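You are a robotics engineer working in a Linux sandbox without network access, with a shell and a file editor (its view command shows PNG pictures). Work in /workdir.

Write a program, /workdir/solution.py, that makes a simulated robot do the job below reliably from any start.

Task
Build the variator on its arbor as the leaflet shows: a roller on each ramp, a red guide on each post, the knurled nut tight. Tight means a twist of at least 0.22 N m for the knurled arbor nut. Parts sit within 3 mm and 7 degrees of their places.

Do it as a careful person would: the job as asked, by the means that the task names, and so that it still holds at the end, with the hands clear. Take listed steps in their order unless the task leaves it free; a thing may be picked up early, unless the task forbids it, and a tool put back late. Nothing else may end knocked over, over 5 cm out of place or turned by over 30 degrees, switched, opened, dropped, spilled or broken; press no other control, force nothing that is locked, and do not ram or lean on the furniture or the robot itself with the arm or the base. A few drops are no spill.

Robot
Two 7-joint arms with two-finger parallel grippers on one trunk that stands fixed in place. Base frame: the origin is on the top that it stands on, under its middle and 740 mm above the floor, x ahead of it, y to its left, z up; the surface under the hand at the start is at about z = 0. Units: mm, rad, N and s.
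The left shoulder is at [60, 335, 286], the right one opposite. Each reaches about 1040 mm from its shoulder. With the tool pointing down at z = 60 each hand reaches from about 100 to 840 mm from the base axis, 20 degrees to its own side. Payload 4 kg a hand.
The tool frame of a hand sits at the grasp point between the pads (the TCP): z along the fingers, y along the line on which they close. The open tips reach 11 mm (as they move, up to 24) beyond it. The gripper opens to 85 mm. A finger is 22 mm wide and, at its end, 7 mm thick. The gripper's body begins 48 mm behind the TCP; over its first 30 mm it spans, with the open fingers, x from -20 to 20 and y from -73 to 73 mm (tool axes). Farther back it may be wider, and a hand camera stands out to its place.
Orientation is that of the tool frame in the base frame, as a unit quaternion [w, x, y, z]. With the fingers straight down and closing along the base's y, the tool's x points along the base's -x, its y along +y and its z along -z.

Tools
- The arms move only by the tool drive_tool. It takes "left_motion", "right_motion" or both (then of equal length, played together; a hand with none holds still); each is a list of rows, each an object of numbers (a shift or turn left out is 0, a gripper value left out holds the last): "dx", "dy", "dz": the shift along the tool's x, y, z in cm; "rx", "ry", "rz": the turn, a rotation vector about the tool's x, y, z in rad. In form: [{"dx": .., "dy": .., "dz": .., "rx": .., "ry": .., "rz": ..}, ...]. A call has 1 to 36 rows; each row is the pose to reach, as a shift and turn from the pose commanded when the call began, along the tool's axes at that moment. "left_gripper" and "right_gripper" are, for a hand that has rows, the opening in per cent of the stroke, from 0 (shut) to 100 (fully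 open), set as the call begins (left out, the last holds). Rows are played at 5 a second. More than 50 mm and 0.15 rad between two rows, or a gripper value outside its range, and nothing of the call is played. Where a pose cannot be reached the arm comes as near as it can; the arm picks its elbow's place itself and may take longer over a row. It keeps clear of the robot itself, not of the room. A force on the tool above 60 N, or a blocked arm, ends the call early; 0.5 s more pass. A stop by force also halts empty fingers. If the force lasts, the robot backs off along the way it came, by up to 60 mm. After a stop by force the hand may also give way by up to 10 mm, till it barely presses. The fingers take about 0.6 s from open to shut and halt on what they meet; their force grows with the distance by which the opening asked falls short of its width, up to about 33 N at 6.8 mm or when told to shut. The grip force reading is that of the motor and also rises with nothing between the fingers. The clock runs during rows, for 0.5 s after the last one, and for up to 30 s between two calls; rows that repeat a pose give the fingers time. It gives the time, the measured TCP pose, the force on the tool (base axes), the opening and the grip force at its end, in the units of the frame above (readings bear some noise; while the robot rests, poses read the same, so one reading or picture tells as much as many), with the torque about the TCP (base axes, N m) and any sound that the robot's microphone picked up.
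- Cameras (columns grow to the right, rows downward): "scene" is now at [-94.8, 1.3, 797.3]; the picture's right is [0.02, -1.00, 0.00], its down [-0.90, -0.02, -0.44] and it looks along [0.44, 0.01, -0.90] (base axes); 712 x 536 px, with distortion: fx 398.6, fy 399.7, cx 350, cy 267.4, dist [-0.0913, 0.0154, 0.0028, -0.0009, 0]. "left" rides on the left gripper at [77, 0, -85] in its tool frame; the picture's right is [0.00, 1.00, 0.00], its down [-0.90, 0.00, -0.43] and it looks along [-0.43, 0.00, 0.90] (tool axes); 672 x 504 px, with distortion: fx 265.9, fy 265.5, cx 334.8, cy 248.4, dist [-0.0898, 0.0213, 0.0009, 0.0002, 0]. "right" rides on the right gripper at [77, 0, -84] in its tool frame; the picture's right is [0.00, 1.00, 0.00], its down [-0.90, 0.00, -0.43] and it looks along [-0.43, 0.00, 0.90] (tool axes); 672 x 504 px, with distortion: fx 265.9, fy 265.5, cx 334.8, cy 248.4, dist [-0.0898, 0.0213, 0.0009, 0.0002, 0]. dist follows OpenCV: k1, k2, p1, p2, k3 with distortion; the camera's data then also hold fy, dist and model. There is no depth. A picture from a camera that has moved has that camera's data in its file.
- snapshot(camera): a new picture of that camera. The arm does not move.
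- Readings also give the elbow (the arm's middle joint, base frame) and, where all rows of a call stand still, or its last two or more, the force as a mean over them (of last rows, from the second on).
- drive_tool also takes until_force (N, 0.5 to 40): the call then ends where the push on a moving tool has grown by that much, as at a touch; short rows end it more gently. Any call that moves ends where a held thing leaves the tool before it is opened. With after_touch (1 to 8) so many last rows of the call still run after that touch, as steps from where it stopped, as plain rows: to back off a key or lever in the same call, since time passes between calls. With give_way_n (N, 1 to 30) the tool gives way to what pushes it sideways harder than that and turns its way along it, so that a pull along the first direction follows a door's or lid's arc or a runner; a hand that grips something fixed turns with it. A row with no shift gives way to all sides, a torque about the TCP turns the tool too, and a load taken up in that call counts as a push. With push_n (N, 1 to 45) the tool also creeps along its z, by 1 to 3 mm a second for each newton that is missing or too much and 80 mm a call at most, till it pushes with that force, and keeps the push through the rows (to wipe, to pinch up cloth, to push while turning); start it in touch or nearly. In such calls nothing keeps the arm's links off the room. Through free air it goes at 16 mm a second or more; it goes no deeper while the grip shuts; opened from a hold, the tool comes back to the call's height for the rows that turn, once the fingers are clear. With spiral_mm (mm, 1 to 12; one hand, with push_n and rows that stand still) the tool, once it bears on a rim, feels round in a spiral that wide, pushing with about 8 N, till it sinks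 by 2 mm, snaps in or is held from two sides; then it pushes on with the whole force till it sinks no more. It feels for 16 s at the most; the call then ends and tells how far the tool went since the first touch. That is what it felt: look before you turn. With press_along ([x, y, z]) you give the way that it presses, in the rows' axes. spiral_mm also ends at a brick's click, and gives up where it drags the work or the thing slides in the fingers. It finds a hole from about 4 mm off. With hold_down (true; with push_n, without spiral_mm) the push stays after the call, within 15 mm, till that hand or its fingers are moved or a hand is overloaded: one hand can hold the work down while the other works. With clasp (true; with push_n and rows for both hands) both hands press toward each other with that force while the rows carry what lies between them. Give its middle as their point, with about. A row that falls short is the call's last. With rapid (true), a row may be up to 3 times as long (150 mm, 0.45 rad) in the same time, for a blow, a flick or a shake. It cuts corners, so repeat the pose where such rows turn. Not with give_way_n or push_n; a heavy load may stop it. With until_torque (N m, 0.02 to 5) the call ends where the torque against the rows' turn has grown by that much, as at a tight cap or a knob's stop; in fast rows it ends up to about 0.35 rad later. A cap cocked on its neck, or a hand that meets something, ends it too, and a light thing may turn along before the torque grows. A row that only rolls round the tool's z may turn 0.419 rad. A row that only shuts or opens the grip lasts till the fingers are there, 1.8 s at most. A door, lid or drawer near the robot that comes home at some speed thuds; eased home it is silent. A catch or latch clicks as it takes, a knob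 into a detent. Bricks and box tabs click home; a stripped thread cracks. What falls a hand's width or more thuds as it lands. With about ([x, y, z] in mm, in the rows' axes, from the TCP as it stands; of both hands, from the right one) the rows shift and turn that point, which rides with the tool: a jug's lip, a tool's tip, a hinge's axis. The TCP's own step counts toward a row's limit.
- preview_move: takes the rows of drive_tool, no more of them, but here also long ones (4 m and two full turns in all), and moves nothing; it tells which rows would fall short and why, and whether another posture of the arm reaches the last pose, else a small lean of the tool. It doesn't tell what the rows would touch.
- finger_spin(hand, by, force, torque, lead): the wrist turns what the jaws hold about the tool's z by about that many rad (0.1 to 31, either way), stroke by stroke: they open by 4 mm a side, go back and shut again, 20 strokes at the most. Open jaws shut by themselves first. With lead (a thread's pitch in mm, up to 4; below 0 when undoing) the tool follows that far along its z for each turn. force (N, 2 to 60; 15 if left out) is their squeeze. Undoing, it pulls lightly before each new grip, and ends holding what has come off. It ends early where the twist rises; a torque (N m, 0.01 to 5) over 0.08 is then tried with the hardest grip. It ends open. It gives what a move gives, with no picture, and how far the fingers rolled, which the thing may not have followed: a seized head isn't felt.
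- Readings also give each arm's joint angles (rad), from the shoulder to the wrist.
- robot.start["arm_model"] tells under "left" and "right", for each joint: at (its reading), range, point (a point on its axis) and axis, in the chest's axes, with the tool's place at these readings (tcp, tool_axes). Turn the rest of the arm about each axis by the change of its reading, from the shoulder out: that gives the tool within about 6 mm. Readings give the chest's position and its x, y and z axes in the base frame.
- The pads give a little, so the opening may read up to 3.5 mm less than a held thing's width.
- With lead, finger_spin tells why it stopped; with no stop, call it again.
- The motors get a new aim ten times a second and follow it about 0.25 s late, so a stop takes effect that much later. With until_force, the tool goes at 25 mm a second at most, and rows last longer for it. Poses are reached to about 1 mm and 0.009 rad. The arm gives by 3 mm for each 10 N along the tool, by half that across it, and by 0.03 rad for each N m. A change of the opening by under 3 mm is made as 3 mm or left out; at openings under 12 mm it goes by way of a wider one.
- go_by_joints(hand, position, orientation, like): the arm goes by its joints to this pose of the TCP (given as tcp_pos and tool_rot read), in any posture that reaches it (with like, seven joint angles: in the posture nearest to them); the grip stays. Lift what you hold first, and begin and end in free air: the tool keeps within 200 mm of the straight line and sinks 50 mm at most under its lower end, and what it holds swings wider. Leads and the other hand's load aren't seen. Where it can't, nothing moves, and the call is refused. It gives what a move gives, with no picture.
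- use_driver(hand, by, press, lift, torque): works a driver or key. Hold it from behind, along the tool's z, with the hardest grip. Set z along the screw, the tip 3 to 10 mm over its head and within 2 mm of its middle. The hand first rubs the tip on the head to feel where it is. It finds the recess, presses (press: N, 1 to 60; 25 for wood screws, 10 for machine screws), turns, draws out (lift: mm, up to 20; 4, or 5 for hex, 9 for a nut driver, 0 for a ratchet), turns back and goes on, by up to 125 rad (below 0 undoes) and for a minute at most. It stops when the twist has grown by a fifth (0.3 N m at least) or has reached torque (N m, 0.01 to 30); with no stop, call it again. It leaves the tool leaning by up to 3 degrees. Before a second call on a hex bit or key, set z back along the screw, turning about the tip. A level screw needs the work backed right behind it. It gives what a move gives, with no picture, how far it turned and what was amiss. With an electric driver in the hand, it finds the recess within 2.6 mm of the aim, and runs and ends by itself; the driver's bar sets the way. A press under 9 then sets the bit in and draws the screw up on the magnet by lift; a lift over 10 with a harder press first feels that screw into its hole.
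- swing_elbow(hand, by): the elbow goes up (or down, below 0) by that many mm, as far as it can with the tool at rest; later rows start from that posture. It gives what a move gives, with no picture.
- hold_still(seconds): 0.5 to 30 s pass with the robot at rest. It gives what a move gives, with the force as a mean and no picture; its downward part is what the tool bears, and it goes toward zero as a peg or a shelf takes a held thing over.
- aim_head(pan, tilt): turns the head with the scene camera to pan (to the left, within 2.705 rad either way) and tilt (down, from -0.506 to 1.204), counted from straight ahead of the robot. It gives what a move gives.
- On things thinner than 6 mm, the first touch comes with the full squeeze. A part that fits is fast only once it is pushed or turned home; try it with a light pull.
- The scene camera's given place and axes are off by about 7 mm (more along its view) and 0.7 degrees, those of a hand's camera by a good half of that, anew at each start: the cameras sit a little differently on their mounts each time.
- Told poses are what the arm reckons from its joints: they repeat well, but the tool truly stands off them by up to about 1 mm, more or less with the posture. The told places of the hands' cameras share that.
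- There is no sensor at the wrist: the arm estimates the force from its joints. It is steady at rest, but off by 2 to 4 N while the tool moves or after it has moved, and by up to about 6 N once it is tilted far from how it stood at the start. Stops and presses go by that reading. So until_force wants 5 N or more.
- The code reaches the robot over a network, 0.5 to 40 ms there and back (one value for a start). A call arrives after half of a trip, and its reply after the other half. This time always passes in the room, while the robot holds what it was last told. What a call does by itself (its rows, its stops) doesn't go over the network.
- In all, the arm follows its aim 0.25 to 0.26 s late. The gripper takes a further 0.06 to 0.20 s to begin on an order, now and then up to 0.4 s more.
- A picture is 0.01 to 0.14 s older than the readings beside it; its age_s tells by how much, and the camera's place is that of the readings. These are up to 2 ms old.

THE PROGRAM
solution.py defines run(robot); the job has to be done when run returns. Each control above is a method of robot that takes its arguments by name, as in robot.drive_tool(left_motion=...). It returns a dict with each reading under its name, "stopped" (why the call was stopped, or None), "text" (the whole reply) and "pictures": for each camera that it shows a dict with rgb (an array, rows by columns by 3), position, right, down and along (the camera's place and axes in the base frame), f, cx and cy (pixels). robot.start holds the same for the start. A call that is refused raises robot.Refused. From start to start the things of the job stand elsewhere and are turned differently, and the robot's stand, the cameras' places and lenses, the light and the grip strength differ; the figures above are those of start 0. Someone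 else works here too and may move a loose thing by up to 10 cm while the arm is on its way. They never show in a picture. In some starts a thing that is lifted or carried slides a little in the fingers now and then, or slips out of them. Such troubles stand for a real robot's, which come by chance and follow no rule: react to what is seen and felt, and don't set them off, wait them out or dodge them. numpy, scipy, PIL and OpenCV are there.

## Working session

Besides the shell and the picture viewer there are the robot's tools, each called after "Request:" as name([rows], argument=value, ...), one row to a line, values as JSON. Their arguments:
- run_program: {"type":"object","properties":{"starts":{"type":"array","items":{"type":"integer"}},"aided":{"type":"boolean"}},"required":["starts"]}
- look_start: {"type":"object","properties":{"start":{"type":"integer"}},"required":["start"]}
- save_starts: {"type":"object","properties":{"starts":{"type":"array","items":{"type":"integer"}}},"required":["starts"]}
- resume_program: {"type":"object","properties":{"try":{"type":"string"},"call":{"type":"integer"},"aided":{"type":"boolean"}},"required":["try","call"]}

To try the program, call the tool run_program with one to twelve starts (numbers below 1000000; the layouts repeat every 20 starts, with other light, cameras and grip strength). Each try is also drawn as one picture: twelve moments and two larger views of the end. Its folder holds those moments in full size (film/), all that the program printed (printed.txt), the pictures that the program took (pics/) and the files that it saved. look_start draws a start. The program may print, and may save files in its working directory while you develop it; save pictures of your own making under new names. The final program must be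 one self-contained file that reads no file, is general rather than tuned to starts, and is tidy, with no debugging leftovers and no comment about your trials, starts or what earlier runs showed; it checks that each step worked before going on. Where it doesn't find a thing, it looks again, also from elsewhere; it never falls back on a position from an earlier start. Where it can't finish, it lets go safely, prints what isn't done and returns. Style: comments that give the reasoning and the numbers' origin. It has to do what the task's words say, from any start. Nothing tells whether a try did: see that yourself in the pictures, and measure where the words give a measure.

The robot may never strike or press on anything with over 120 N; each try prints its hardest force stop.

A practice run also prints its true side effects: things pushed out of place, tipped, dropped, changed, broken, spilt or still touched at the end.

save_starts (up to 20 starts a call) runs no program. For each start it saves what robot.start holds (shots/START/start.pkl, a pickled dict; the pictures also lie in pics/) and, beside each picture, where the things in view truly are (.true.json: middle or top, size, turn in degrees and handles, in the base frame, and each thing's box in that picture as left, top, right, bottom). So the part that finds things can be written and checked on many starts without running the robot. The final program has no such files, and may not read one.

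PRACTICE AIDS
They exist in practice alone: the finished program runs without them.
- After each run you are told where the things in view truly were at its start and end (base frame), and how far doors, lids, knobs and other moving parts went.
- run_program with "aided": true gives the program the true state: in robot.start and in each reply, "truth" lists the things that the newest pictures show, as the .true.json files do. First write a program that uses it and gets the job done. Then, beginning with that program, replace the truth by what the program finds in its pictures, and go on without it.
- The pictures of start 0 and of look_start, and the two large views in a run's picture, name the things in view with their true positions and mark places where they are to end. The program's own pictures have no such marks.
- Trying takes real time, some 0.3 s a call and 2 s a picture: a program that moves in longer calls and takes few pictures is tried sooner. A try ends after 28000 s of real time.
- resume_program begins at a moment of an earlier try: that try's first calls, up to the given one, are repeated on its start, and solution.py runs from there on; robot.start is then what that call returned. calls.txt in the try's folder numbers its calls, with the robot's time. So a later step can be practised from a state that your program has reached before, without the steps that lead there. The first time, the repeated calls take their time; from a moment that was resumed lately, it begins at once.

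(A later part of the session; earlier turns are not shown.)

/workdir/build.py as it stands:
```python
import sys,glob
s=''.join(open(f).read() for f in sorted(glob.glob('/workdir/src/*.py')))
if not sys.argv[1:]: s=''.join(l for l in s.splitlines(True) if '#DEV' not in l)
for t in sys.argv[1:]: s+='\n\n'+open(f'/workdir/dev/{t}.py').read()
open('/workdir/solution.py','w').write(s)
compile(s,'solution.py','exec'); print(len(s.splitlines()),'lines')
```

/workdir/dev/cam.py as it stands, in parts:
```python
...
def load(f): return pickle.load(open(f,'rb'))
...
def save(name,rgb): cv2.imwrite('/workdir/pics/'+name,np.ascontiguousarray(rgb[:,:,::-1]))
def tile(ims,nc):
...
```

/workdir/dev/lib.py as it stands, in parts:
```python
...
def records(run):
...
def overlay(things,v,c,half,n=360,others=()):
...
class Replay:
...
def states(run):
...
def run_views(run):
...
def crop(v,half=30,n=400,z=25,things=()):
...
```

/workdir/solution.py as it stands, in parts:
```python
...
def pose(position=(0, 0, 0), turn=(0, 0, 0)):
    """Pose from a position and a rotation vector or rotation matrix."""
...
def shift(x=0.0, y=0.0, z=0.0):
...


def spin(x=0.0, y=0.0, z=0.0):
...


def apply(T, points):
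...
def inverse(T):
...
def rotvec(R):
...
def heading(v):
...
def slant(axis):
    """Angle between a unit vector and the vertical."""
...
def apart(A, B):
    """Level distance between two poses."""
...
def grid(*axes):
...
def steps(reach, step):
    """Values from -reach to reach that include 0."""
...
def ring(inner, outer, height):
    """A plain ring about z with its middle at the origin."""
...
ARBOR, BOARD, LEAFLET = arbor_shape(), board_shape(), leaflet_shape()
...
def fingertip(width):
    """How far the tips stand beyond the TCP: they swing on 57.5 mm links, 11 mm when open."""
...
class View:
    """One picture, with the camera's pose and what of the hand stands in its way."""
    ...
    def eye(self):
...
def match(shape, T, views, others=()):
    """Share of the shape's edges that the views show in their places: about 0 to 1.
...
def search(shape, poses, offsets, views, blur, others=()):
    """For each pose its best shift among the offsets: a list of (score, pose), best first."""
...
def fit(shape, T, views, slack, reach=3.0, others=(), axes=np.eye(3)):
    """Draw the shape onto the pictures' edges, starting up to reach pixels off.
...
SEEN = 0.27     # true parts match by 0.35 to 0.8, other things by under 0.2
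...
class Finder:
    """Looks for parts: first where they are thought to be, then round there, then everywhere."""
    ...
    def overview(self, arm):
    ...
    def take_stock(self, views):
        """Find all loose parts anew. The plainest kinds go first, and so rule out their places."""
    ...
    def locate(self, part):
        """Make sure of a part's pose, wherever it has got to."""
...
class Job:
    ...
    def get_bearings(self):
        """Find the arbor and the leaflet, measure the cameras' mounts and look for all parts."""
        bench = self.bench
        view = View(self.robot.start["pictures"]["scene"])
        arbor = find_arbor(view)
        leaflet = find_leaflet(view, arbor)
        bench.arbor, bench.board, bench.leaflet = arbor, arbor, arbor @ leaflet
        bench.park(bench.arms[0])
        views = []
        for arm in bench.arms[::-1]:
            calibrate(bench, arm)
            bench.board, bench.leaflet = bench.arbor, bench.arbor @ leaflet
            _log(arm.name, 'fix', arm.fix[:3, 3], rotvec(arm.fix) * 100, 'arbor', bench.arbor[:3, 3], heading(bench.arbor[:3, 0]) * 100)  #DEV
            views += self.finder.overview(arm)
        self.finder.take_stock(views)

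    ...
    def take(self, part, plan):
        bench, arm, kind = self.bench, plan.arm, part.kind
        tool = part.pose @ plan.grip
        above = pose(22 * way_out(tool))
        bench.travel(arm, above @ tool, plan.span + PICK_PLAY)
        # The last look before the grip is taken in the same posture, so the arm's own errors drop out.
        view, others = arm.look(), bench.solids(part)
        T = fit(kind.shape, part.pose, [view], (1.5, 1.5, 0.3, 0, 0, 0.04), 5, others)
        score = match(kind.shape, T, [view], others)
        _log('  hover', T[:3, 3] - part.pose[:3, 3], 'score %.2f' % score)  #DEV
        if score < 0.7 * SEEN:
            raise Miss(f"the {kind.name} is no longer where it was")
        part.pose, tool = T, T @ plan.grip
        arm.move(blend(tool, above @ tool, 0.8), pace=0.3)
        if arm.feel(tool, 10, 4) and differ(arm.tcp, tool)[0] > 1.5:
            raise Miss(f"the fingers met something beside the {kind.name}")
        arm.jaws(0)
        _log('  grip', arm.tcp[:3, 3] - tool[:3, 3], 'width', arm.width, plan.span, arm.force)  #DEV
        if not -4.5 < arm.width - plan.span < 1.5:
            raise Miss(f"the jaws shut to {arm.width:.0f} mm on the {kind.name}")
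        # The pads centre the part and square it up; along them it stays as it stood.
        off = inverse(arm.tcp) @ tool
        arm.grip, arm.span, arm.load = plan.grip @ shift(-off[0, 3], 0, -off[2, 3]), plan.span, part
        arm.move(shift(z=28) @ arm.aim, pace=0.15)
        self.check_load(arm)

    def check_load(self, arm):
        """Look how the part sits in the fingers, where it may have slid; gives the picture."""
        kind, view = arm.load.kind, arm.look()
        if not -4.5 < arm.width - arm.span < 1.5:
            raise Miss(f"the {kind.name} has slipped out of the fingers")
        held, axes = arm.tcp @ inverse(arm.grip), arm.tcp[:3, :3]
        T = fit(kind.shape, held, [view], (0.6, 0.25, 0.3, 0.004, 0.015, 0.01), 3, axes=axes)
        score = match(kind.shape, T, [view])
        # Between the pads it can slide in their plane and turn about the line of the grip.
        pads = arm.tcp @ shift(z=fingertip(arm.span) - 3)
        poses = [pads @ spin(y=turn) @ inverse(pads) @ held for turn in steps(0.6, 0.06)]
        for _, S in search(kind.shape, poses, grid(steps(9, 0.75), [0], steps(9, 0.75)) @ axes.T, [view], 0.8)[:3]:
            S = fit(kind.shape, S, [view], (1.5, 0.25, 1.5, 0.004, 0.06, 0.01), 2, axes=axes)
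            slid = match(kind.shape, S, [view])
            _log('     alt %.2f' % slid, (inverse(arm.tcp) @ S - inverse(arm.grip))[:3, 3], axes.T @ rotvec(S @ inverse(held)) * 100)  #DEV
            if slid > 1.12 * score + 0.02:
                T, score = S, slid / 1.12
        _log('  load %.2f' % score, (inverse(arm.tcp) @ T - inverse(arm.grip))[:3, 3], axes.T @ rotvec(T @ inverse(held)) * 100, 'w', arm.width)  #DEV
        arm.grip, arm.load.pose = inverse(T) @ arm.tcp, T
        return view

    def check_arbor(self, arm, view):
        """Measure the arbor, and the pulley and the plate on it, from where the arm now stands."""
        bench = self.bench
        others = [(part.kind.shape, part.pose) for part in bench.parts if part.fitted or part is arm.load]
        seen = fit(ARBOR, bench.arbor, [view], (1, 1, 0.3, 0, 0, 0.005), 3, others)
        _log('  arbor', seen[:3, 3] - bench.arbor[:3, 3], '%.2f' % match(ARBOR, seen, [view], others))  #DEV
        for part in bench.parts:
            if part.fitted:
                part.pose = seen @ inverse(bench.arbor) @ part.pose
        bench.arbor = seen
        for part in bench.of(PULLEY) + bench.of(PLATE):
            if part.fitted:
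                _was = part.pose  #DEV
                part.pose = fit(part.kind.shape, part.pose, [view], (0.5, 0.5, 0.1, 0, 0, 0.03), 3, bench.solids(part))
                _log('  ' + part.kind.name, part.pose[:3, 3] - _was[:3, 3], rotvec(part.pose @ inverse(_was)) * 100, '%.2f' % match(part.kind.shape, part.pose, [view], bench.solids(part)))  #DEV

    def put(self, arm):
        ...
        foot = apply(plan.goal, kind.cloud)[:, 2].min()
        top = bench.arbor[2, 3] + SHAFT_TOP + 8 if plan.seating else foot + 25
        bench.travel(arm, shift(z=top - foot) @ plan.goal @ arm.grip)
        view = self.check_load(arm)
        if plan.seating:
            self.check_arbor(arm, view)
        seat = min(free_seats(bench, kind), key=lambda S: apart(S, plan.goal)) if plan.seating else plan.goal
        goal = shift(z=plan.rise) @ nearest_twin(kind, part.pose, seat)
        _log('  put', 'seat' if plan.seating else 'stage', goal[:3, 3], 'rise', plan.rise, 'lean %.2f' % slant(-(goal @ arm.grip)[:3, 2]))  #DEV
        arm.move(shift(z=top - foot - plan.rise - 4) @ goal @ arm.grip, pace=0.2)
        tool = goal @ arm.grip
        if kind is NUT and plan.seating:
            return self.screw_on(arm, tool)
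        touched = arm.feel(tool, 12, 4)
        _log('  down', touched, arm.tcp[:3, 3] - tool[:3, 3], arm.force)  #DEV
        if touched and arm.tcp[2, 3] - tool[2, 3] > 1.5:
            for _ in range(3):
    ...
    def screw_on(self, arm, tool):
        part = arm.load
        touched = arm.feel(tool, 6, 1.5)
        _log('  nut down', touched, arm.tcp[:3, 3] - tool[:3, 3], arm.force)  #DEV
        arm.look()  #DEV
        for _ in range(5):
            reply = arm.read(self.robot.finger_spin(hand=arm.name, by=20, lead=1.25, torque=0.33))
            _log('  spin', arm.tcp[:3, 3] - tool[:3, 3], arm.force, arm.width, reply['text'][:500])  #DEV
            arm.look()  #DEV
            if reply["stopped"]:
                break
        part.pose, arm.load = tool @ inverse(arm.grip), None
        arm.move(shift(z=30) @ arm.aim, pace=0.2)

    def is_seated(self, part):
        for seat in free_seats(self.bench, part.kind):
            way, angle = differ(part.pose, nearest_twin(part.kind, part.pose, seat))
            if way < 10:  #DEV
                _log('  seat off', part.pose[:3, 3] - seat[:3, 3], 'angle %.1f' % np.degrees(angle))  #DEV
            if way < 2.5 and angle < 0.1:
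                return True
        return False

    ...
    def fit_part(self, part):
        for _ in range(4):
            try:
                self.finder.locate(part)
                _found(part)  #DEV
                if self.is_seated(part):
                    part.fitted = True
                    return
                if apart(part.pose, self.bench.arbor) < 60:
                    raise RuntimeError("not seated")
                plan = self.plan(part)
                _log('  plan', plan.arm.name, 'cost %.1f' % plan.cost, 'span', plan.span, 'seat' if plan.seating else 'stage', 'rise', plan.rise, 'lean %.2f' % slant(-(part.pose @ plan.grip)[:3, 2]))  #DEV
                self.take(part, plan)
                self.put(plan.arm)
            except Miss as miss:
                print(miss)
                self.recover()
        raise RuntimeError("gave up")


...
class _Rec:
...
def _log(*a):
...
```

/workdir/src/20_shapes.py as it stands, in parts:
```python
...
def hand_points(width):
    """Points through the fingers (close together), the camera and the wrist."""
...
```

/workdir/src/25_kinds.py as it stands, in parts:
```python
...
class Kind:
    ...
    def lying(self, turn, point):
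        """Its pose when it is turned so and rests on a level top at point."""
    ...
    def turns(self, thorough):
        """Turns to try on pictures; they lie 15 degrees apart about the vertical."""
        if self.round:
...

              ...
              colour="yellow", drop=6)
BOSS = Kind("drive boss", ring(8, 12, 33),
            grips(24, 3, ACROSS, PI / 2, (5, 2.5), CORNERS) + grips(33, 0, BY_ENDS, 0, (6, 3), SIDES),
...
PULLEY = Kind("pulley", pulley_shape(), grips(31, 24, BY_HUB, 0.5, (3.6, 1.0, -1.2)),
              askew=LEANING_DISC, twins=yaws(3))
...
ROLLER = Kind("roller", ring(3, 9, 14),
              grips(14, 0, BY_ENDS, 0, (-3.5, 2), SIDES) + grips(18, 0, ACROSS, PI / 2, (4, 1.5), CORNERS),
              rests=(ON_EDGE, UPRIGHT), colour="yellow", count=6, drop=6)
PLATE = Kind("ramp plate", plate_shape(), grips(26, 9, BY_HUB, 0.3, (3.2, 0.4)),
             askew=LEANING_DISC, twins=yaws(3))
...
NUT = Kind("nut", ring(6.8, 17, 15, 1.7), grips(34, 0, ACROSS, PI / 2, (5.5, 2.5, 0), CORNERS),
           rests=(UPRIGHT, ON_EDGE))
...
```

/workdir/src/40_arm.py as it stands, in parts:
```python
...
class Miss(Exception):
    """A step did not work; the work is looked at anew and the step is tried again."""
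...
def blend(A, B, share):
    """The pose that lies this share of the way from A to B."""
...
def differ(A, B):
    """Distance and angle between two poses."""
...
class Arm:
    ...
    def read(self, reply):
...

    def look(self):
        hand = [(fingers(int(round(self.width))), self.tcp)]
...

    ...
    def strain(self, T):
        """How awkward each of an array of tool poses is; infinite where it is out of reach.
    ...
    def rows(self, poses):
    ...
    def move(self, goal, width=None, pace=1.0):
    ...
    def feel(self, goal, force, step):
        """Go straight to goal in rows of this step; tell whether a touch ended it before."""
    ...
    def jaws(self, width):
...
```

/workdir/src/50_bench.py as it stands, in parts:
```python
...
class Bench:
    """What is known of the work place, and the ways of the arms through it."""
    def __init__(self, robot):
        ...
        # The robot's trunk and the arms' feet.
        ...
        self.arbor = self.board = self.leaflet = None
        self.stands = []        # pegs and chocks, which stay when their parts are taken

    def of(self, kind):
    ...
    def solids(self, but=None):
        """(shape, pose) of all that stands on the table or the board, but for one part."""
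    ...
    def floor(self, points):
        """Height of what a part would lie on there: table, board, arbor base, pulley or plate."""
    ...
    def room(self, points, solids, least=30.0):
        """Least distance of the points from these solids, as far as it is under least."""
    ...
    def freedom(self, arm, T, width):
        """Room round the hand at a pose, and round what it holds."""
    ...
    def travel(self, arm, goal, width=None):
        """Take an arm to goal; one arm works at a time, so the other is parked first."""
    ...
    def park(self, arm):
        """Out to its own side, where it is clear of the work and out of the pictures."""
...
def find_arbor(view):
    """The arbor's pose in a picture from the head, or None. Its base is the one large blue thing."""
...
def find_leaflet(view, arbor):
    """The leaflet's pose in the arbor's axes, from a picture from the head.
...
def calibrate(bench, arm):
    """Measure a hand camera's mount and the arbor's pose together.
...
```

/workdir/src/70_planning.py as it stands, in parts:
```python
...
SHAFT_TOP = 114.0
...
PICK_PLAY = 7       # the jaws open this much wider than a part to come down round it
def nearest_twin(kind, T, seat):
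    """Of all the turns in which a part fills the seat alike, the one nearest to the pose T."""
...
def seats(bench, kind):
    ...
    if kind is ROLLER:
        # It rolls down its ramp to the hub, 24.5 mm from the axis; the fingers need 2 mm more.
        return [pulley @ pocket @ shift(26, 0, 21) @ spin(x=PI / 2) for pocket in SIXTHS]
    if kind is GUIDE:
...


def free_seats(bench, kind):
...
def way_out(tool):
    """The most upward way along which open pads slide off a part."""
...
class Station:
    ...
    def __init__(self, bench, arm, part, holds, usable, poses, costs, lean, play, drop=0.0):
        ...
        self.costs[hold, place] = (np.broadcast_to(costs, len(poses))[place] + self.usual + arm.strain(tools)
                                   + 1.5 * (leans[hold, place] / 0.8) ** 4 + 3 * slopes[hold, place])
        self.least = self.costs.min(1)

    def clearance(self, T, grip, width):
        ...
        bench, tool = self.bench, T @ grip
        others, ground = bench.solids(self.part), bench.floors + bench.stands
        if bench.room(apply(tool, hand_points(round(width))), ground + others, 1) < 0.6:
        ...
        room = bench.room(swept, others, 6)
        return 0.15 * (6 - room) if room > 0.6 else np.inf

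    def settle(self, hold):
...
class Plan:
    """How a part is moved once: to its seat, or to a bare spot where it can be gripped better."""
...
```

```bash
cd /workdir && python - <<'E'
p='/workdir/src/25_kinds.py';s=open(p).read()
s=s.replace("ring(8, 12, 33)","ring(8, 12, 33, 0.8)")
open(p,'w').write(s)
p='/workdir/src/50_bench.py';s=open(p).read()
s=s.replace("        self.stands = []        # pegs and chocks, which stay when their parts are taken\n","        self.snags = []         # tool poses at which a grip failed, as on a peg or chock, which are not modelled\n")
open(p,'w').write(s)
p='/workdir/src/70_planning.py';s=open(p).read()
s=s.replace("others, ground = bench.solids(self.part), bench.floors + bench.stands","others, ground = bench.solids(self.part), bench.floors")
s=s.replace("+ 1.5 * (leans[hold, place] / 0.8) ** 4 + 3 * slopes[hold, place])","+ 2 * leans[hold, place] + 2.5 * leans[hold, place] ** 4 + 3 * slopes[hold, place])")
s=s.replace('''        return 0.15 * (6 - room) if room > 0.6 else np.inf
''','''        snags = sum(apart(tool, snag) < 12 and abs(tool[:3, 1] @ snag[:3, 1]) > 0.9 for snag in bench.snags)
        return 0.15 * (6 - room) + 3 * snags if room > 0.6 else np.inf
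''')
s=s.replace("shift(26, 0, 21)","shift(26, 0, 20.5)").replace("# It rolls down its ramp to the hub, 24.5 mm from the axis; the fingers need 2 mm more.","# It comes to rest at the foot of its ramp, 25 mm from the axis; the fingers need 1 mm more.")
open(p,'w').write(s)
E
cat > src/80_job.py <<'E'


# ---------------------------------------------------------------- the job

class Job:
    def __init__(self, robot):
        self.robot, self.bench = robot, Bench(robot)
        self.finder = Finder(self.bench)
        self.spots = []         # bare places to set parts down

    def get_bearings(self):
        """Find the arbor and the leaflet, measure the cameras' mounts and look for all parts."""
        bench = self.bench
        view = View(self.robot.start["pictures"]["scene"])
        arbor = find_arbor(view)
        leaflet = find_leaflet(view, arbor)
        bench.arbor, bench.board, bench.leaflet = arbor, arbor, arbor @ leaflet
        bench.park(bench.arms[0])
        views = []
        for arm in bench.arms[::-1]:
            calibrate(bench, arm)
            bench.board, bench.leaflet = bench.arbor, bench.arbor @ leaflet
            _log(arm.name, 'fix', arm.fix[:3, 3], rotvec(arm.fix) * 100, 'arbor', bench.arbor[:3, 3], heading(bench.arbor[:3, 0]) * 100)  #DEV
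            views += self.finder.overview(arm)
        self.finder.take_stock(views)
        self.spots = self.finder.survey.bare_spots

    def plan(self, part, holder=None):
        bench = self.bench
        spots = [spot for spot in self.spots if bench.room(spot + grid([0], [0], [10, 60]), bench.solids(part)) >= 30]
        return Plan(bench, part, spots, holder)

    # -- one move of a part

    def take(self, part, plan):
        bench, arm, kind = self.bench, plan.arm, part.kind
        tool = part.pose @ plan.grip
        above = pose(32 * way_out(tool))
        bench.travel(arm, above @ tool, plan.span + PICK_PLAY)
        # The last look before the grip is taken in the same posture, so the arm's own errors drop out.
        view, others = arm.look(), bench.solids(part)
        T = fit(kind.shape, part.pose, [view], (1.0, 1.0, 0.3, 0, 0, 0.04), 4, others)
        score = match(kind.shape, T, [view], others)
        _log('  hover', T[:3, 3] - part.pose[:3, 3], 'score %.2f' % score)  #DEV
        if score < 0.7 * SEEN:
            raise Miss(f"the {kind.name} is no longer where it was")
        part.pose, tool = T, T @ plan.grip
        arm.move(blend(tool, above @ tool, 0.8), pace=0.3)
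        arm.feel(tool, 10, 4)
        if (arm.tcp[:3, 3] - tool[:3, 3]) @ way_out(tool) > 1.5:
            bench.snags.append(tool)
            raise Miss(f"the fingers met something beside the {kind.name}")
        # The pads will centre the part and square it up; along them it stays as it stands.
        off = inverse(tool) @ arm.tcp
        arm.jaws(0)
        _log('  grip', arm.tcp[:3, 3] - tool[:3, 3], 'width', arm.width, plan.span, arm.force)  #DEV
        arm.grip, arm.span, arm.load = plan.grip @ shift(off[0, 3], 0, off[2, 3]), plan.span, part
        if not arm.holding():
            arm.load = None
            bench.snags.append(tool)
            raise Miss(f"the jaws shut to {arm.width:.0f} mm on the {kind.name}")
        arm.move(shift(z=30) @ arm.aim, pace=0.15)
        arm.look()  #DEV
        _held(arm)  #DEV

    def check_load(self, arm, view):
        """Look how the part sits in the fingers, where it may have slid."""
        kind = arm.load.kind
        if not arm.holding():
            raise Miss(f"the {kind.name} has slipped out of the fingers")
        held, axes = arm.tcp @ inverse(arm.grip), arm.tcp[:3, :3]
        T = fit(kind.shape, held, [view], (0.4, 0.25, 0.25, 0.004, 0.01, 0.01), 3, axes=axes)
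        score = match(kind.shape, T, [view])
        # Between the pads it can slide in their plane and turn about the line of the grip.
        pads = arm.tcp @ shift(z=fingertip(arm.span) - 3)
        poses = [pads @ spin(y=turn) @ inverse(pads) @ held for turn in steps(0.6, 0.06)]
        for _, S in search(kind.shape, poses, grid(steps(1.5, 0.75), [0], steps(9, 0.75)) @ axes.T, [view], 0.8)[:3]:
            S = fit(kind.shape, S, [view], (0.5, 0.25, 1.5, 0.004, 0.06, 0.01), 2, axes=axes)
            slid = match(kind.shape, S, [view])
            if slid > score:  #DEV
                _log('     alt %.2f' % slid, (inverse(arm.tcp) @ S - inverse(arm.grip))[:3, 3], axes.T @ rotvec(S @ inverse(held)) * 100)  #DEV
            if slid > 1.2 * score + 0.05:
                T, score = S, (slid - 0.05) / 1.2
        _log('  load %.2f' % score, (inverse(arm.tcp) @ T - inverse(arm.grip))[:3, 3], axes.T @ rotvec(T @ inverse(held)) * 100, 'w', arm.width)  #DEV
        _held(arm)  #DEV
        arm.grip, arm.load.pose = inverse(T) @ arm.tcp, T

    def check_arbor(self, arm, view):
        """Measure the arbor, and the pulley and the plate on it, from where the arm now stands."""
        bench = self.bench
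        others = [(part.kind.shape, part.pose) for part in bench.parts if part.fitted or part is arm.load]
        seen = fit(ARBOR, bench.arbor, [view], (1, 1, 0.3, 0, 0, 0.005), 3, others)
        _log('  arbor', seen[:3, 3] - bench.arbor[:3, 3], '%.2f' % match(ARBOR, seen, [view], others))  #DEV
        for part in bench.parts:
            if part.fitted:
                part.pose = seen @ inverse(bench.arbor) @ part.pose
        bench.arbor = seen
        for part in bench.of(PULLEY) + bench.of(PLATE):
            if part.fitted:
                _was = part.pose  #DEV
                part.pose = fit(part.kind.shape, part.pose, [view], (0.5, 0.5, 0.1, 0, 0, 0.03), 3, bench.solids(part))
                _log('  ' + part.kind.name, part.pose[:3, 3] - _was[:3, 3], rotvec(part.pose @ inverse(_was)) * 100, '%.2f' % match(part.kind.shape, part.pose, [view], bench.solids(part)))  #DEV

    def put(self, arm):
        bench, part = self.bench, arm.load
        kind = part.kind
        plan = self.plan(part, arm)
        foot = apply(plan.goal, kind.cloud)[:, 2].min()
        top = bench.arbor[2, 3] + SHAFT_TOP + 9 if plan.seating else foot + 25
        bench.travel(arm, shift(z=top - foot) @ plan.goal @ arm.grip)
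        view = arm.look()
        self.check_load(arm, view)
        if plan.seating:
            self.check_arbor(arm, view)
        seat = min(free_seats(bench, kind), key=lambda S: apart(S, plan.goal)) if plan.seating else plan.goal
        goal = shift(z=plan.rise) @ nearest_twin(kind, part.pose, seat)
        _log('  put', 'seat' if plan.seating else 'stage', goal[:3, 3], 'rise', plan.rise, 'lean %.2f' % slant(-(goal @ arm.grip)[:3, 2]))  #DEV
        arm.move(shift(z=top - foot - plan.rise - 4) @ goal @ arm.grip, pace=0.2)
        tool = goal @ arm.grip
        if kind is NUT and plan.seating:
            return self.screw_on(arm, tool)
        touched = arm.feel(tool, 12, 4)
        _log('  down', touched, arm.tcp[:3, 3] - tool[:3, 3], arm.force)  #DEV
        for _ in range(3 * plan.seating):
            if arm.tcp[2, 3] - tool[2, 3] < 1.5:
                break
            arm.look()  #DEV
            reply = arm.read(self.robot.drive_tool(**arm.rows([arm.aim]), push_n=10, spiral_mm=3,
                                                   press_along=(-arm.aim[2, :3]).tolist()))
            _log('  spiral', arm.tcp[:3, 3] - tool[:3, 3], arm.force)  #DEV
        arm.look()  #DEV
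        part.pose = goal
        part.staged += not plan.seating
        arm.load = None
        arm.jaws(arm.span + plan.play)
        _log('  opened', arm.width)  #DEV
        arm.move(pose(max(top - foot, 25) * way_out(arm.aim)) @ arm.aim, pace=0.2)

    def screw_on(self, arm, tool):
        part = arm.load
        touched = arm.feel(tool, 6, 1.5)
        _log('  nut down', touched, arm.tcp[:3, 3] - tool[:3, 3], arm.force)  #DEV
        arm.look()  #DEV
        for _ in range(5):
            reply = arm.read(self.robot.finger_spin(hand=arm.name, by=20, lead=1.25, torque=0.33))
            _log('  spin', arm.tcp[:3, 3] - tool[:3, 3], arm.force, arm.width, {k: v for k, v in reply.items() if not k.startswith(('left', 'right', 'text', 'truth', 'chest', 'head'))})  #DEV
            arm.look()  #DEV
            _held(arm)  #DEV
            if reply["stopped"]:
                break
        part.pose, arm.load = tool @ inverse(arm.grip), None
        arm.move(shift(z=30) @ arm.aim, pace=0.2)

    def is_seated(self, part):
        for seat in free_seats(self.bench, part.kind):
            way, angle = differ(part.pose, nearest_twin(part.kind, part.pose, seat))
            if way < 10:  #DEV
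                _log('  seat off', part.pose[:3, 3] - seat[:3, 3], 'angle %.1f' % np.degrees(angle))  #DEV
            if way < 2.5 and angle < 0.1:
                return True
        return False

    def recover(self):
        """After a miss: note a lost part, loosen empty jaws, and draw the hand up out of the work."""
        bench, arm = self.bench, self.bench.active
        if arm is None:
            return
        if arm.load and not arm.holding():
            part, arm.load = arm.load, None
            under = (arm.tcp @ inverse(arm.grip))[:3, 3]
            part.pose = part.kind.lying(part.kind.rests[0], [*under[:2], bench.floor(under[None])[0]])
        if not arm.load:
            arm.jaws(arm.width + 3)
        if bench.freedom(arm, arm.aim, arm.width) < 12:
            arm.move(pose(40 * way_out(arm.aim)) @ arm.aim, pace=0.2)

    def fit_part(self, part):
        for _ in range(6):
            try:
                arm = self.bench.active
                if not (arm and arm.load):
                    self.finder.locate(part)
                    _found(part)  #DEV
                    if self.is_seated(part):
                        part.fitted = True
                        return
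                    plan = self.plan(part)
                    _log('  plan', plan.arm.name, 'cost %.1f' % plan.cost, 'span', plan.span, 'seat' if plan.seating else 'stage', 'rise', plan.rise, 'lean %.2f' % slant(-(part.pose @ plan.grip)[:3, 2]), inverse(plan.grip)[:3, 3])  #DEV
                    self.take(part, plan)
                self.put(self.bench.active)
            except Miss as miss:
                print(miss)
                self.recover()
        raise RuntimeError("gave up")


def run(robot):
    job = Job(robot)
    if not _restore(job):  #DEV
     if 1:  #DEV
      job.get_bearings()  #DEV
    _checkpoint(job)  #DEV
    for part in job.bench.parts:
        if not part.fitted:
            job.fit_part(part)
            _checkpoint(job)  #DEV
    job.bench.park(job.bench.active)
E
python - <<'E'
p='/workdir/src/40_arm.py';s=open(p).read()
s=s.replace('''    def look(self):''','''    def holding(self):
        """Whether the jaws stand at the load's width; the pads give by up to 3.5 mm."""
        return -4 < self.width - self.span < 2

    def look(self):''')
open(p,'w').write(s)
E
cat > dev/p_job.py <<'E'
_run=run; _RESUME=None
def print(*a): _log('PRINT',*a)
def _near(kind,T):
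    L=_R.truth.get('all') or []
    key={'roller':'weight'}.get(kind.name,kind.name.split()[-1]); c=apply(T,kind.middle)
    L=[x for x in L if key==x['name'].split()[-1]]
    if not L: return None,c
    return min(L,key=lambda x:np.linalg.norm(c-x['centre'])),c
def _truth(kind,T,axes=np.eye(3)):
    x,c=_near(kind,T)
    return f"true-est {(np.array(x['centre'])-c)@axes} tilt {x['tilt']} yaw {x['yaw']}" if x else ''
def _held(arm):
    T=arm.tcp@inverse(arm.grip);t=_truth(arm.load.kind,T,arm.tcp[:3,:3])
    if t: _log('     held',t,'est tilt %.0f'%np.degrees(slant(T[:3,2])))
def _found(part):
    _log('FOUND',part.kind.name,part.pose[:3,3],'tilt %.0f yaw %.1f'%(np.degrees(slant(part.pose[:3,2])),np.degrees(heading(part.pose[:3,0]))),'m %.2f'%getattr(part,'match',0),_truth(part.kind,part.pose))
def _checkpoint(job):
    b=job.bench
    st=dict(n=_R.n,arbor=b.arbor,board=b.board,leaflet=b.leaflet,fix=[a.fix for a in b.arms],active=b.active and b.active.name,
            parts=[(p.pose,p.fitted,p.staged) for p in b.parts],spots=job.spots,start={k:_R.start[k] for k in('arm_model','chest position')})
    with open('states.pkl','ab') as f: _pk.dump(st,f)
    _log('CHECKPOINT',sum(p.fitted for p in b.parts),'missing',[p.kind.name for p in b.parts if p.pose is None],'cpu %.0f'%_tm.process_time())
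def _restore(job):
    if not _RESUME: return False
    st,b=_RESUME,job.bench
    b.arbor,b.board,b.leaflet,job.spots=st['arbor'],st['board'],st['leaflet'],st['spots']
    for a,f in zip(b.arms,st['fix']):
        a.fix=f
        if a.name==st['active']: b.active=a
    for p,(T,f,n) in zip(b.parts,st['parts']): p.pose,p.fitted,p.staged=T,f,n
    return True
def run(robot):
    global _R
    if _RESUME: robot.start={**_RESUME['start'],**robot.hold_still(seconds=0.5)}
    robot=_R=_Rec(robot); t=_tm.time()
    try: _run(robot)
    except Exception:
        _log(_tb.format_exc()); _print(_tb.format_exc()[-200:])
    _print('calls',_R.n,'real %.0f s cpu %.0f s'%(_tm.time()-t,_tm.process_time()))
E
cat > resume.py <<'E'
# python resume.py RUN K [python statements on st]: builds solution.py to resume at the checkpoint with K parts fitted
import sys,pickle,os,base64,numpy as np
run,k=sys.argv[1],int(sys.argv[2]);S=[]
with open(f'runs/{run}/states.pkl','rb') as f:
    while True:
        try: S.append(pickle.load(f))
        except EOFError: break
st=[s for s in S if sum(p[1] for p in s['parts'])==k][0]
st.setdefault('start',{q:pickle.load(open(f'runs/{run}/rec.pkl','rb'))[2][q] for q in('arm_model','chest position')})
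for c in sys.argv[3:]: exec(c)
os.system('python build.py rec p_job')
open('solution.py','a').write('\nimport base64\n_RESUME=_pk.loads(base64.b64decode(%r))\n'%base64.b64encode(pickle.dumps(st)))
print('checkpoint at call',st['n'])
E
python resume.py 011_start0 5 "T=st['parts'][5][0].copy();T[:3,3]=382,75,80;st['parts'][5]=(T,False,0)"; sed -n 287,290p runs/011_start0/calls.txt
```

```text
1651 lines
checkpoint at call 255
287 321.6 s preview_move
288 322.9 s drive_tool
289 322.9 s snapshot
```

Request:
resume_program(try="011_start0", call=288, aided=true)

```text
start 0: the program ran to its end; ended at 392 s after 61 calls; force stops 0; side effects: none; picture: runs/012_start0/film.png
truly, at the start (base frame, mm): brass spacer middle [265.0, 230.0, 23.0], turned -90.0 degrees; drive boss middle [188.0, 66.0, 17.0], turned 124.0 degrees; variator pulley middle [395.0, 280.0, 33.0], turned -90.0 degrees; roller weight middle [255.0, -40.0, 21.0], turned -90.0 degrees; roller weight middle [255.0, -95.0, 21.0], turned -90.0 degrees; roller weight middle [255.0, -150.0, 21.0], turned -90.0 degrees; roller weight middle [310.0, -40.0, 21.0], turned -90.0 degrees; roller weight middle [310.0, -95.0, 21.0], turned -90.0 degrees; roller weight middle [310.0, -150.0, 21.0], turned -90.0 degrees; ramp plate middle [415.0, -80.0, 26.0], turned -90.0 degrees; slide guide middle [213.0, -167.0, 21.0], turned 121.0 degrees; slide guide middle [363.0, -280.0, 6.0], turned -138.0 degrees; slide guide middle [433.0, -236.0, 21.0], turned -19.0 degrees; arbor washer middle [435.0, -185.0, 22.0], turned -90.0 degrees; knurled arbor nut middle [156.0, 203.0, 8.0], turned 162.0 degrees; variator leaflet middle [609.0, 69.0, 133.0], turned -88.0 degrees
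truly, at the end (base frame, mm): drive boss middle [360.0, 90.0, 74.0], turned 154.0 degrees; variator pulley middle [360.0, 89.0, 78.0], turned -92.0 degrees; roller weight middle [255.0, -40.0, 21.0], turned -90.0 degrees; roller weight middle [381.0, 75.0, 80.0], turned -47.0 degrees; roller weight middle [338.0, 77.0, 77.0], turned -152.0 degrees; roller weight middle [310.0, -40.0, 21.0], turned -90.0 degrees; roller weight middle [310.0, -95.0, 21.0], turned -90.0 degrees; roller weight middle [360.0, 64.0, 77.0], turned -92.0 degrees; ramp plate middle [415.0, -80.0, 26.0], turned -90.0 degrees; slide guide middle [213.0, -167.0, 21.0], turned 121.0 degrees; slide guide middle [363.0, -280.0, 6.0], turned -138.0 degrees; slide guide middle [433.0, -236.0, 21.0], turned -19.0 degrees; arbor washer middle [435.0, -185.0, 22.0], turned -90.0 degrees; knurled arbor nut middle [156.0, 203.0, 8.0], turned 162.0 degrees; variator arbor middle [360.0, 90.0, 63.0], turned -90.0 degrees; variator parts board middle [350.0, 90.0, 13.0], turned -90.0 degrees
 ~~~~^^^^^^^
  File "solution.py", line 1578, in run
    job.fit_part(part)
    ~~~~~~~~~~~~^^^^^^
  File "solution.py", line 1567, in fit_part
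    raise RuntimeError("gave up")
RuntimeError: gave up

calls 60 real 94 s cpu 42 s
```

```bash
cd /workdir && cut -c1-200 runs/012_start0/log.txt | head -12; cat > /tmp/v3.py <<'E'
exec(open('/workdir/dev/lib.py').read())
V=run_views(sys.argv[1]);c=np.array(eval(sys.argv[2]),float);half=float(sys.argv[3])
cam.save('a.png',cam.tile([overlay([],V[int(n)],c,half,400) for n in sys.argv[4:]],3))
E
python /tmp/v3.py runs/011_start0 "(378,78,80)" 40 283 286 289
```

```text
[0 324s] CHECKPOINT 5 missing [] cpu 1
[9 328s] FOUND roller [381.8   74.02  80.02] tilt 43 yaw 58.3 m 0.67 true-est [-0.8   0.98 -0.02] tilt 136 yaw -47.0
[9 328s]   seat off [-0.71 -2.29  2.13] angle 47.2
[9 328s] PRINT no way was found to move the roller
[19 340s] FOUND roller [381.66  74.06  79.54] tilt 43 yaw 58.2 m 0.69 true-est [-0.66  0.94  0.46] tilt 136 yaw -47.0
[19 340s]   seat off [-0.85 -2.25  1.66] angle 47.2
[19 340s] PRINT no way was found to move the roller
[29 351s] FOUND roller [381.81  74.02  79.72] tilt 43 yaw 58.3 m 0.67 true-est [-0.81  0.98  0.28] tilt 136 yaw -47.0
[29 351s]   seat off [-0.71 -2.28  1.84] angle 47.0
[29 351s] PRINT no way was found to move the roller
[39 362s] FOUND roller [381.7   73.94  79.76] tilt 43 yaw 58.0 m 0.67 true-est [-0.7   1.06  0.24] tilt 136 yaw -47.0
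[39 362s]   seat off [-0.82 -2.37  1.88] angle 47.2
```

View /workdir/pics/a.png

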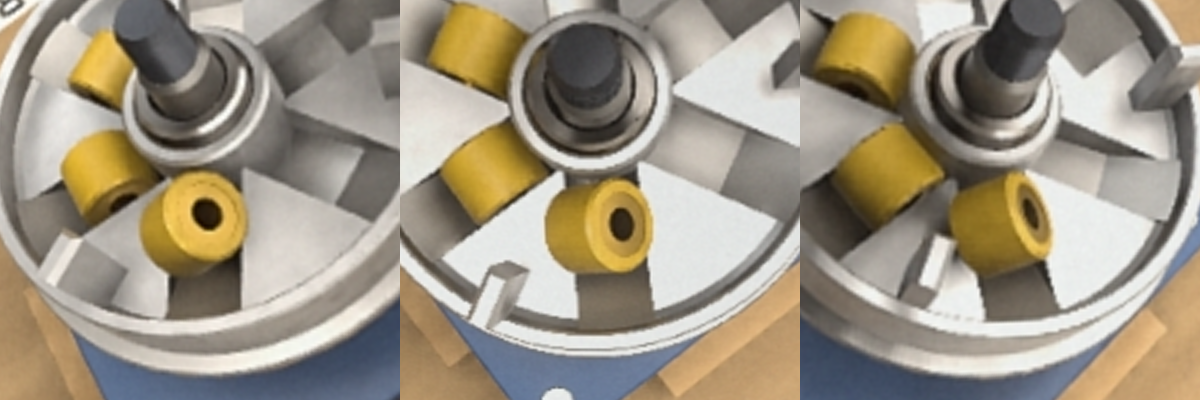

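```bash
cd /workdir && python resume.py 011_start0 5
```

```text
1651 lines
checkpoint at call 255
```

Request:
resume_program(try="011_start0", call=254, aided=true)

```text
start 0: the program ran to its end; ended at 458 s after 185 calls; force stops 0; side effects: none; picture: runs/013_start0/film.png
truly, at the start (base frame, mm): brass spacer middle [265.0, 230.0, 23.0], turned -90.0 degrees; drive boss middle [188.0, 66.0, 17.0], turned 124.0 degrees; variator pulley middle [395.0, 280.0, 33.0], turned -90.0 degrees; roller weight middle [255.0, -40.0, 21.0], turned -90.0 degrees; roller weight middle [255.0, -95.0, 21.0], turned -90.0 degrees; roller weight middle [255.0, -150.0, 21.0], turned -90.0 degrees; roller weight middle [310.0, -40.0, 21.0], turned -90.0 degrees; roller weight middle [310.0, -95.0, 21.0], turned -90.0 degrees; roller weight middle [310.0, -150.0, 21.0], turned -90.0 degrees; ramp plate middle [415.0, -80.0, 26.0], turned -90.0 degrees; slide guide middle [213.0, -167.0, 21.0], turned 121.0 degrees; slide guide middle [363.0, -280.0, 6.0], turned -138.0 degrees; slide guide middle [433.0, -236.0, 21.0], turned -19.0 degrees; arbor washer middle [435.0, -185.0, 22.0], turned -90.0 degrees; knurled arbor nut middle [156.0, 203.0, 8.0], turned 162.0 degrees; variator leaflet middle [609.0, 69.0, 133.0], turned -88.0 degrees
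truly, at the end (base frame, mm): drive boss middle [360.0, 90.0, 74.0], turned 154.0 degrees; variator pulley middle [360.0, 90.0, 78.0], turned -89.0 degrees; roller weight middle [255.0, -40.0, 21.0], turned -90.0 degrees; roller weight middle [338.0, 102.0, 77.0], turned -29.0 degrees; roller weight middle [338.0, 77.0, 77.0], turned -149.0 degrees; roller weight middle [310.0, -40.0, 21.0], turned -90.0 degrees; roller weight middle [373.0, -182.0, 21.0], turned -67.0 degrees; roller weight middle [360.0, 65.0, 77.0], turned -89.0 degrees; ramp plate middle [415.0, -80.0, 26.0], turned -90.0 degrees; slide guide middle [213.0, -167.0, 21.0], turned 121.0 degrees; slide guide middle [363.0, -280.0, 6.0], turned -138.0 degrees; slide guide middle [433.0, -236.0, 21.0], turned -19.0 degrees; arbor washer middle [435.0, -185.0, 22.0], turned -90.0 degrees; knurled arbor nut middle [156.0, 203.0, 8.0], turned 162.0 degrees; variator arbor middle [360.0, 90.0, 63.0], turned -90.0 degrees; variator parts board middle [350.0, 90.0, 13.0], turned -90.0 degrees
 ~~~~^^^^^^^
  File "solution.py", line 1578, in run
    job.fit_part(part)
    ~~~~~~~~~~~~^^^^^^
  File "solution.py", line 1567, in fit_part
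    raise RuntimeError("gave up")
RuntimeError: gave up

calls 184 real 190 s cpu 22 s
```

```bash
cd /workdir && cut -c1-170 runs/013_start0/log.txt | grep -v -E "^  |arbor|pulley" | head -90
```

```text
[0 294s] CHECKPOINT 5 missing [] cpu 1
[9 299s] FOUND roller [255.32 -95.52  21.3 ] tilt 90 yaw -179.6 m 0.59 true-est [-0.32  0.52 -0.3 ] tilt 90 yaw -90.0
[9 299s]   plan left cost 2.5 span 14 seat rise 5.25 lean 0.00 [-4.    0.   27.98]
[12 301s]   hover [ 0.19  0.16 -0.04] score 0.53
[15 306s]   grip [-0.3   0.16  0.36] width 14.0 14 [ 3.  -1.1  0.2]
[17 308s]      held true-est [-0.4  -0.33  0.45] tilt 90 yaw -90.0 est tilt 90
[20 311s]      alt 0.13 [ 2.4  -0.   -3.53] [ 0.02 11.99 -0.11]
[20 311s]      alt 0.13 [ 2.74 -0.   -3.96] [ 0.03 17.99 -0.13]
[20 311s]      alt 0.13 [ 2.07 -0.   -3.1 ] [ 0.02  5.99 -0.1 ]
[20 311s]   load 0.13 [-0.06 -0.   -0.1 ] [-0.01 -0.    0.07] w 14.0
[20 311s]      held true-est [ 0.21 -0.31 -0.24] tilt 91 yaw -30.0 est tilt 90
[20 311s]   put seat [337.62 102.78  83.43] rise 5.25 lean 0.00
[22 315s]   down False [-0.09  0.05 -0.17] [1.  0.1 0.4]
[24 316s]   opened 16.0
[34 323s] FOUND roller [338.17 101.81  76.94] tilt 90 yaw -116.9 m 0.55 true-est [-0.17  0.19  0.06] tilt 90 yaw -29.0
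[34 323s]   seat off [ 0.55 -0.97 -1.24] angle 3.2
[34 323s] CHECKPOINT 6 missing [] cpu 3
[43 330s] FOUND roller [310.73 -95.28  21.28] tilt 90 yaw 0.4 m 0.63 true-est [-0.73  0.28 -0.28] tilt 90 yaw -90.0
[43 330s]   plan left cost 5.9 span 14 stage rise 0.0 lean 0.00 [-0.   -0.   27.98]
[46 335s]   hover [-0.1  -0.19 -0.  ] score 0.57
[49 339s]   grip [ 0.07  0.07 -0.26] width 14.0 14 [0.  0.8 1.2]
[51 341s]      held true-est [-0.16 -0.44  0.48] tilt 90 yaw -90.0 est tilt 90
[54 344s]      alt 0.37 [-3.77  0.    4.87] [  0.   -42.02   0.02]
[54 344s]      alt 0.40 [-4.12  0.02  5.42] [  0.01 -48.02   0.05]
[54 344s]      alt 0.32 [-2.98 -0.03  3.79] [ -0.01 -54.02  -0.05]
[54 344s]   load 0.29 [-4.12  0.02  5.42] [  0.01 -48.02   0.05] w 14.0
[54 344s]      held true-est [-0.43 -0.09  0.08] tilt 90 yaw -67.0 est tilt 90
[54 344s]   put stage [ 369.   -180.     20.69] rise 0.0 lean 0.00
[56 346s]   down False [ 0.01  0.38 -0.32] [-0.2  0.   1.9]
[58 348s]   opened 20.8
[68 354s] FOUND roller [ 370.76 -183.98   21.44] tilt 90 yaw 20.2 m 0.61 true-est [ 0.24 -0.02 -0.44] tilt 90 yaw -68.0
[68 354s]   plan left cost 25.9 span 14 stage rise 0.0 lean 0.00 [ 0.    0.   27.98]
[71 357s]   hover [0.27 0.3  0.02] score 0.48
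[74 362s]   grip [ 0.67 -0.03  0.07] width 14.0 14 [0.  0.7 0. ]
[76 364s]      held true-est [0.49 0.17 0.06] tilt 90 yaw -70.0 est tilt 90
[79 365s]      alt 0.38 [-4.2   0.03  6.19] [  0.01 -48.02   0.01]
[79 365s]      alt 0.35 [-4.55  0.05  7.14] [  0.02 -54.01   0.05]
[79 365s]      alt 0.38 [-3.85  0.01  5.68] [  0.   -42.02   0.01]
[79 365s]   load 0.28 [-4.2   0.03  6.19] [  0.01 -48.02   0.01] w 14.0
[79 365s]      held true-est [-0.24  0.1   0.15] tilt 90 yaw -68.0 est tilt 90
[79 365s]   put stage [ 369.   -180.     20.69] rise 0.0 lean 0.00
[81 368s]   down False [-0.08 -0.12  0.06] [1.2 1.  0. ]
[83 370s]   opened 20.8
[93 376s] FOUND roller [ 370.94 -184.21   21.16] tilt 90 yaw 21.4 m 0.60 true-est [-0.94  0.21 -0.16] tilt 90 yaw -66.0
[93 376s]   plan left cost 25.9 span 14 stage rise 0.0 lean 0.00 [ 0.   -0.   27.98]
[96 379s]   hover [-0.13  0.06 -0.01] score 0.49
[99 383s]   grip [ 0.39 -0.45  0.37] width 14.4 14 [ 0.2 -0.3  1.4]
[101 386s]      held true-est [-0.67 -0.26  0.05] tilt 90 yaw -71.0 est tilt 90
[104 387s]      alt 0.30 [-2.79 -0.    3.48] [  0.01 -36.02   0.06]
[104 387s]      alt 0.32 [-3.12  0.03  3.93] [  0.01 -42.02   0.08]
[104 387s]      alt 0.35 [-3.44  0.05  4.34] [  0.02 -48.02   0.11]
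[104 387s]   load 0.25 [-3.44  0.05  4.34] [  0.02 -48.02   0.11] w 14.4
[104 387s]      held true-est [-0.61  0.02  0.24] tilt 90 yaw -69.0 est tilt 90
[104 387s]   put stage [ 369.   -180.     20.69] rise 0.0 lean 0.00
[106 390s]   down False [-0.24 -0.21 -0.2 ] [-0.2 -0.7  1. ]
[108 392s]   opened 20.8
[118 398s] FOUND roller [ 367.72 -184.39   22.33] tilt 90 yaw 22.8 m 0.64 true-est [-0.72  0.39 -1.33] tilt 90 yaw -66.0
[118 398s]   plan left cost 25.9 span 14 stage rise 0.0 lean 0.00 [-0.    0.   27.98]
[121 402s]   hover [ 0.02  0.02 -0.01] score 0.50
[124 406s]   grip [ 0.26  0.17 -0.5 ] width 14.0 14 [ 1.5 -0.2  1.1]
[126 408s]      held true-est [-0.43 -0.41  1.72] tilt 90 yaw -67.0 est tilt 90
[129 409s]      alt 0.36 [-3.28  0.03  5.74] [  0.02 -36.02   0.02]
[129 409s]      alt 0.39 [-3.77  0.04  6.43] [  0.04 -60.02   0.06]
[129 409s]      alt 0.37 [-3.48  0.03  6.02] [  0.02 -54.02   0.02]
[129 409s]   load 0.28 [-3.77  0.04  6.43] [  0.04 -60.02   0.06] w 14.0
[129 409s]      held true-est [-0.81 -0.02  1.82] tilt 90 yaw -68.0 est tilt 90
[129 409s]   put stage [ 369.   -180.     20.69] rise 0.0 lean 0.00
[131 412s]   down False [-0.27 -0.17  0.1 ] [2.1 0.6 1.2]
[133 413s]   opened 20.8
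[143 420s] FOUND roller [ 372.16 -183.32   22.27] tilt 90 yaw 21.9 m 0.62 true-est [-0.16  0.32 -1.27] tilt 90 yaw -68.0
[143 420s]   plan left cost 25.9 span 14 stage rise 0.0 lean 0.00 [ 0.   -0.   27.98]
[146 424s]   hover [ 0.01 -0.04 -0.01] score 0.48
[149 428s]   grip [ 0.93 -0.64  0.05] width 14.0 14 [-0.7 -0.1  0.8]
[151 430s]      held true-est [-0.8  -0.06  1.27] tilt 90 yaw -69.0 est tilt 90
[154 431s]      alt 0.36 [-3.06  0.    4.84] [  0.   -30.02   0.01]
[154 431s]      alt 0.35 [-2.71 -0.03  4.31] [ -0.   -24.02  -0.03]
[154 431s]      alt 0.38 [-3.4   0.02  5.41] [  0.01 -36.02   0.03]
[154 431s]   load 0.27 [-3.4   0.02  5.41] [  0.01 -36.02   0.03] w 14.0
[154 431s]      held true-est [-0.17  0.18  1.27] tilt 90 yaw -67.0 est tilt 90
[154 431s]   put stage [ 369.   -180.     20.69] rise 0.0 lean 0.00
[156 434s]   down False [ 0.2  -0.15 -0.33] [0.6 3.1 1.3]
[158 435s]   opened 20.8
[168 441s] FOUND roller [ 370.85 -183.17   21.75] tilt 90 yaw 21.4 m 0.63 true-est [-0.85  0.17 -0.75] tilt 90 yaw -67.0
[168 441s]   plan left cost 25.9 span 14 stage rise 0.0 lean 0.00 [ 0.   -0.   27.98]
[171 444s]   hover [-0.33 -0.09 -0.01] score 0.49
[174 448s]   grip [ 0.18 -0.13  0.48] width 14.0 14 [-0.3  0.9  0.9]
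[176 450s]      held true-est [-0.98  0.21  1.64] tilt 90 yaw -68.0 est tilt 90
[179 452s]      alt 0.34 [-3.63 -0.08  6.54] [ -0.01 -42.02  -0.12]
[179 452s]      alt 0.35 [-3.94 -0.07  7.03] [ -0.02 -48.02  -0.1 ]
[179 452s]      alt 0.41 [-3.31 -0.1   6.09] [ -0.02 -36.02  -0.19]
```

```bash
cd /workdir && grep -E "pulley|arbor" runs/013_start0/log.txt | head -3; python - <<'E'
exec(open('/workdir/dev/lib.py').read())
for run in ('runs/011_start0','runs/013_start0'):
  o=[]
  for n,(name,kw,r) in enumerate(records(run)):
    for x in r.get('truth') or []:
        if 'pulley' in x['name'] and x['centre'][2]>70 and (not o or o[-1][1:]!=(x['yaw'],x['tilt'])): o.append((n,x['yaw'],x['tilt']))
  print(o)
V=run_views('runs/011_start0');W=run_views('runs/013_start0')
cam.save('a.png',cam.tile([crop(v,36,600) for v in (V[210],V[244],W[23],W[20])],2))
S=states('runs/013_start0')[1];b=Bench(Replay('runs/011_start0'));b.arbor=b.board=S['arbor']
for p,(T,f,n) in zip(b.parts,S['parts']): p.pose,p.fitted=T,f
for seat in free_seats(b,ROLLER):
    print('seat',seat[:3,3])
    for h in ROLLER.holds[1:3]:
      for t in seat@ROLLER.twins@h[0]:
        if slant(-t[:3,2])<0.05 and apart(t,b.arbor)<25:
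          t=shift(z=6)@t
          print('  ',[[(k,round(float(b.room(apply(t,hand_points(w)),[s])),1)) for k,s in enumerate(b.solids()) if b.room(apply(t,hand_points(w)),[s])<1.5] for w in (14,16)],b.arms[0].strain(t[None]))
E
```

```text
[20 311s]   arbor [-0.4  -0.23  0.38] 0.76
[20 311s]   pulley [ 0.49  0.62 -0.08] [-0.    0.    0.05] 0.81
[(172, -90.0, 0), (279, -92.0, 0)]
[(0, -90.0, 0), (24, -89.0, 0)]
seat [382.65 102.67  78.18]
   [[(6, 0.4)], [(6, 0.9), (7, 1.4)]] [0.04]
   [[(6, 0.4)], [(6, 0.9), (7, 1.4)]] [0.37]
seat [360.16 115.73  78.18]
   [[(6, 0.4)], [(6, 0.9), (7, 1.4)]] [0.62]
   [[(6, 0.4)], [(6, 0.9), (7, 1.4)]] [0.03]
seat [382.58  76.67  78.18]
   [[(6, 0.3)], [(6, 0.9), (7, 1.4)]] [0.01]
   [[(6, 0.3)], [(6, 0.9), (7, 1.4)]] [inf]
```

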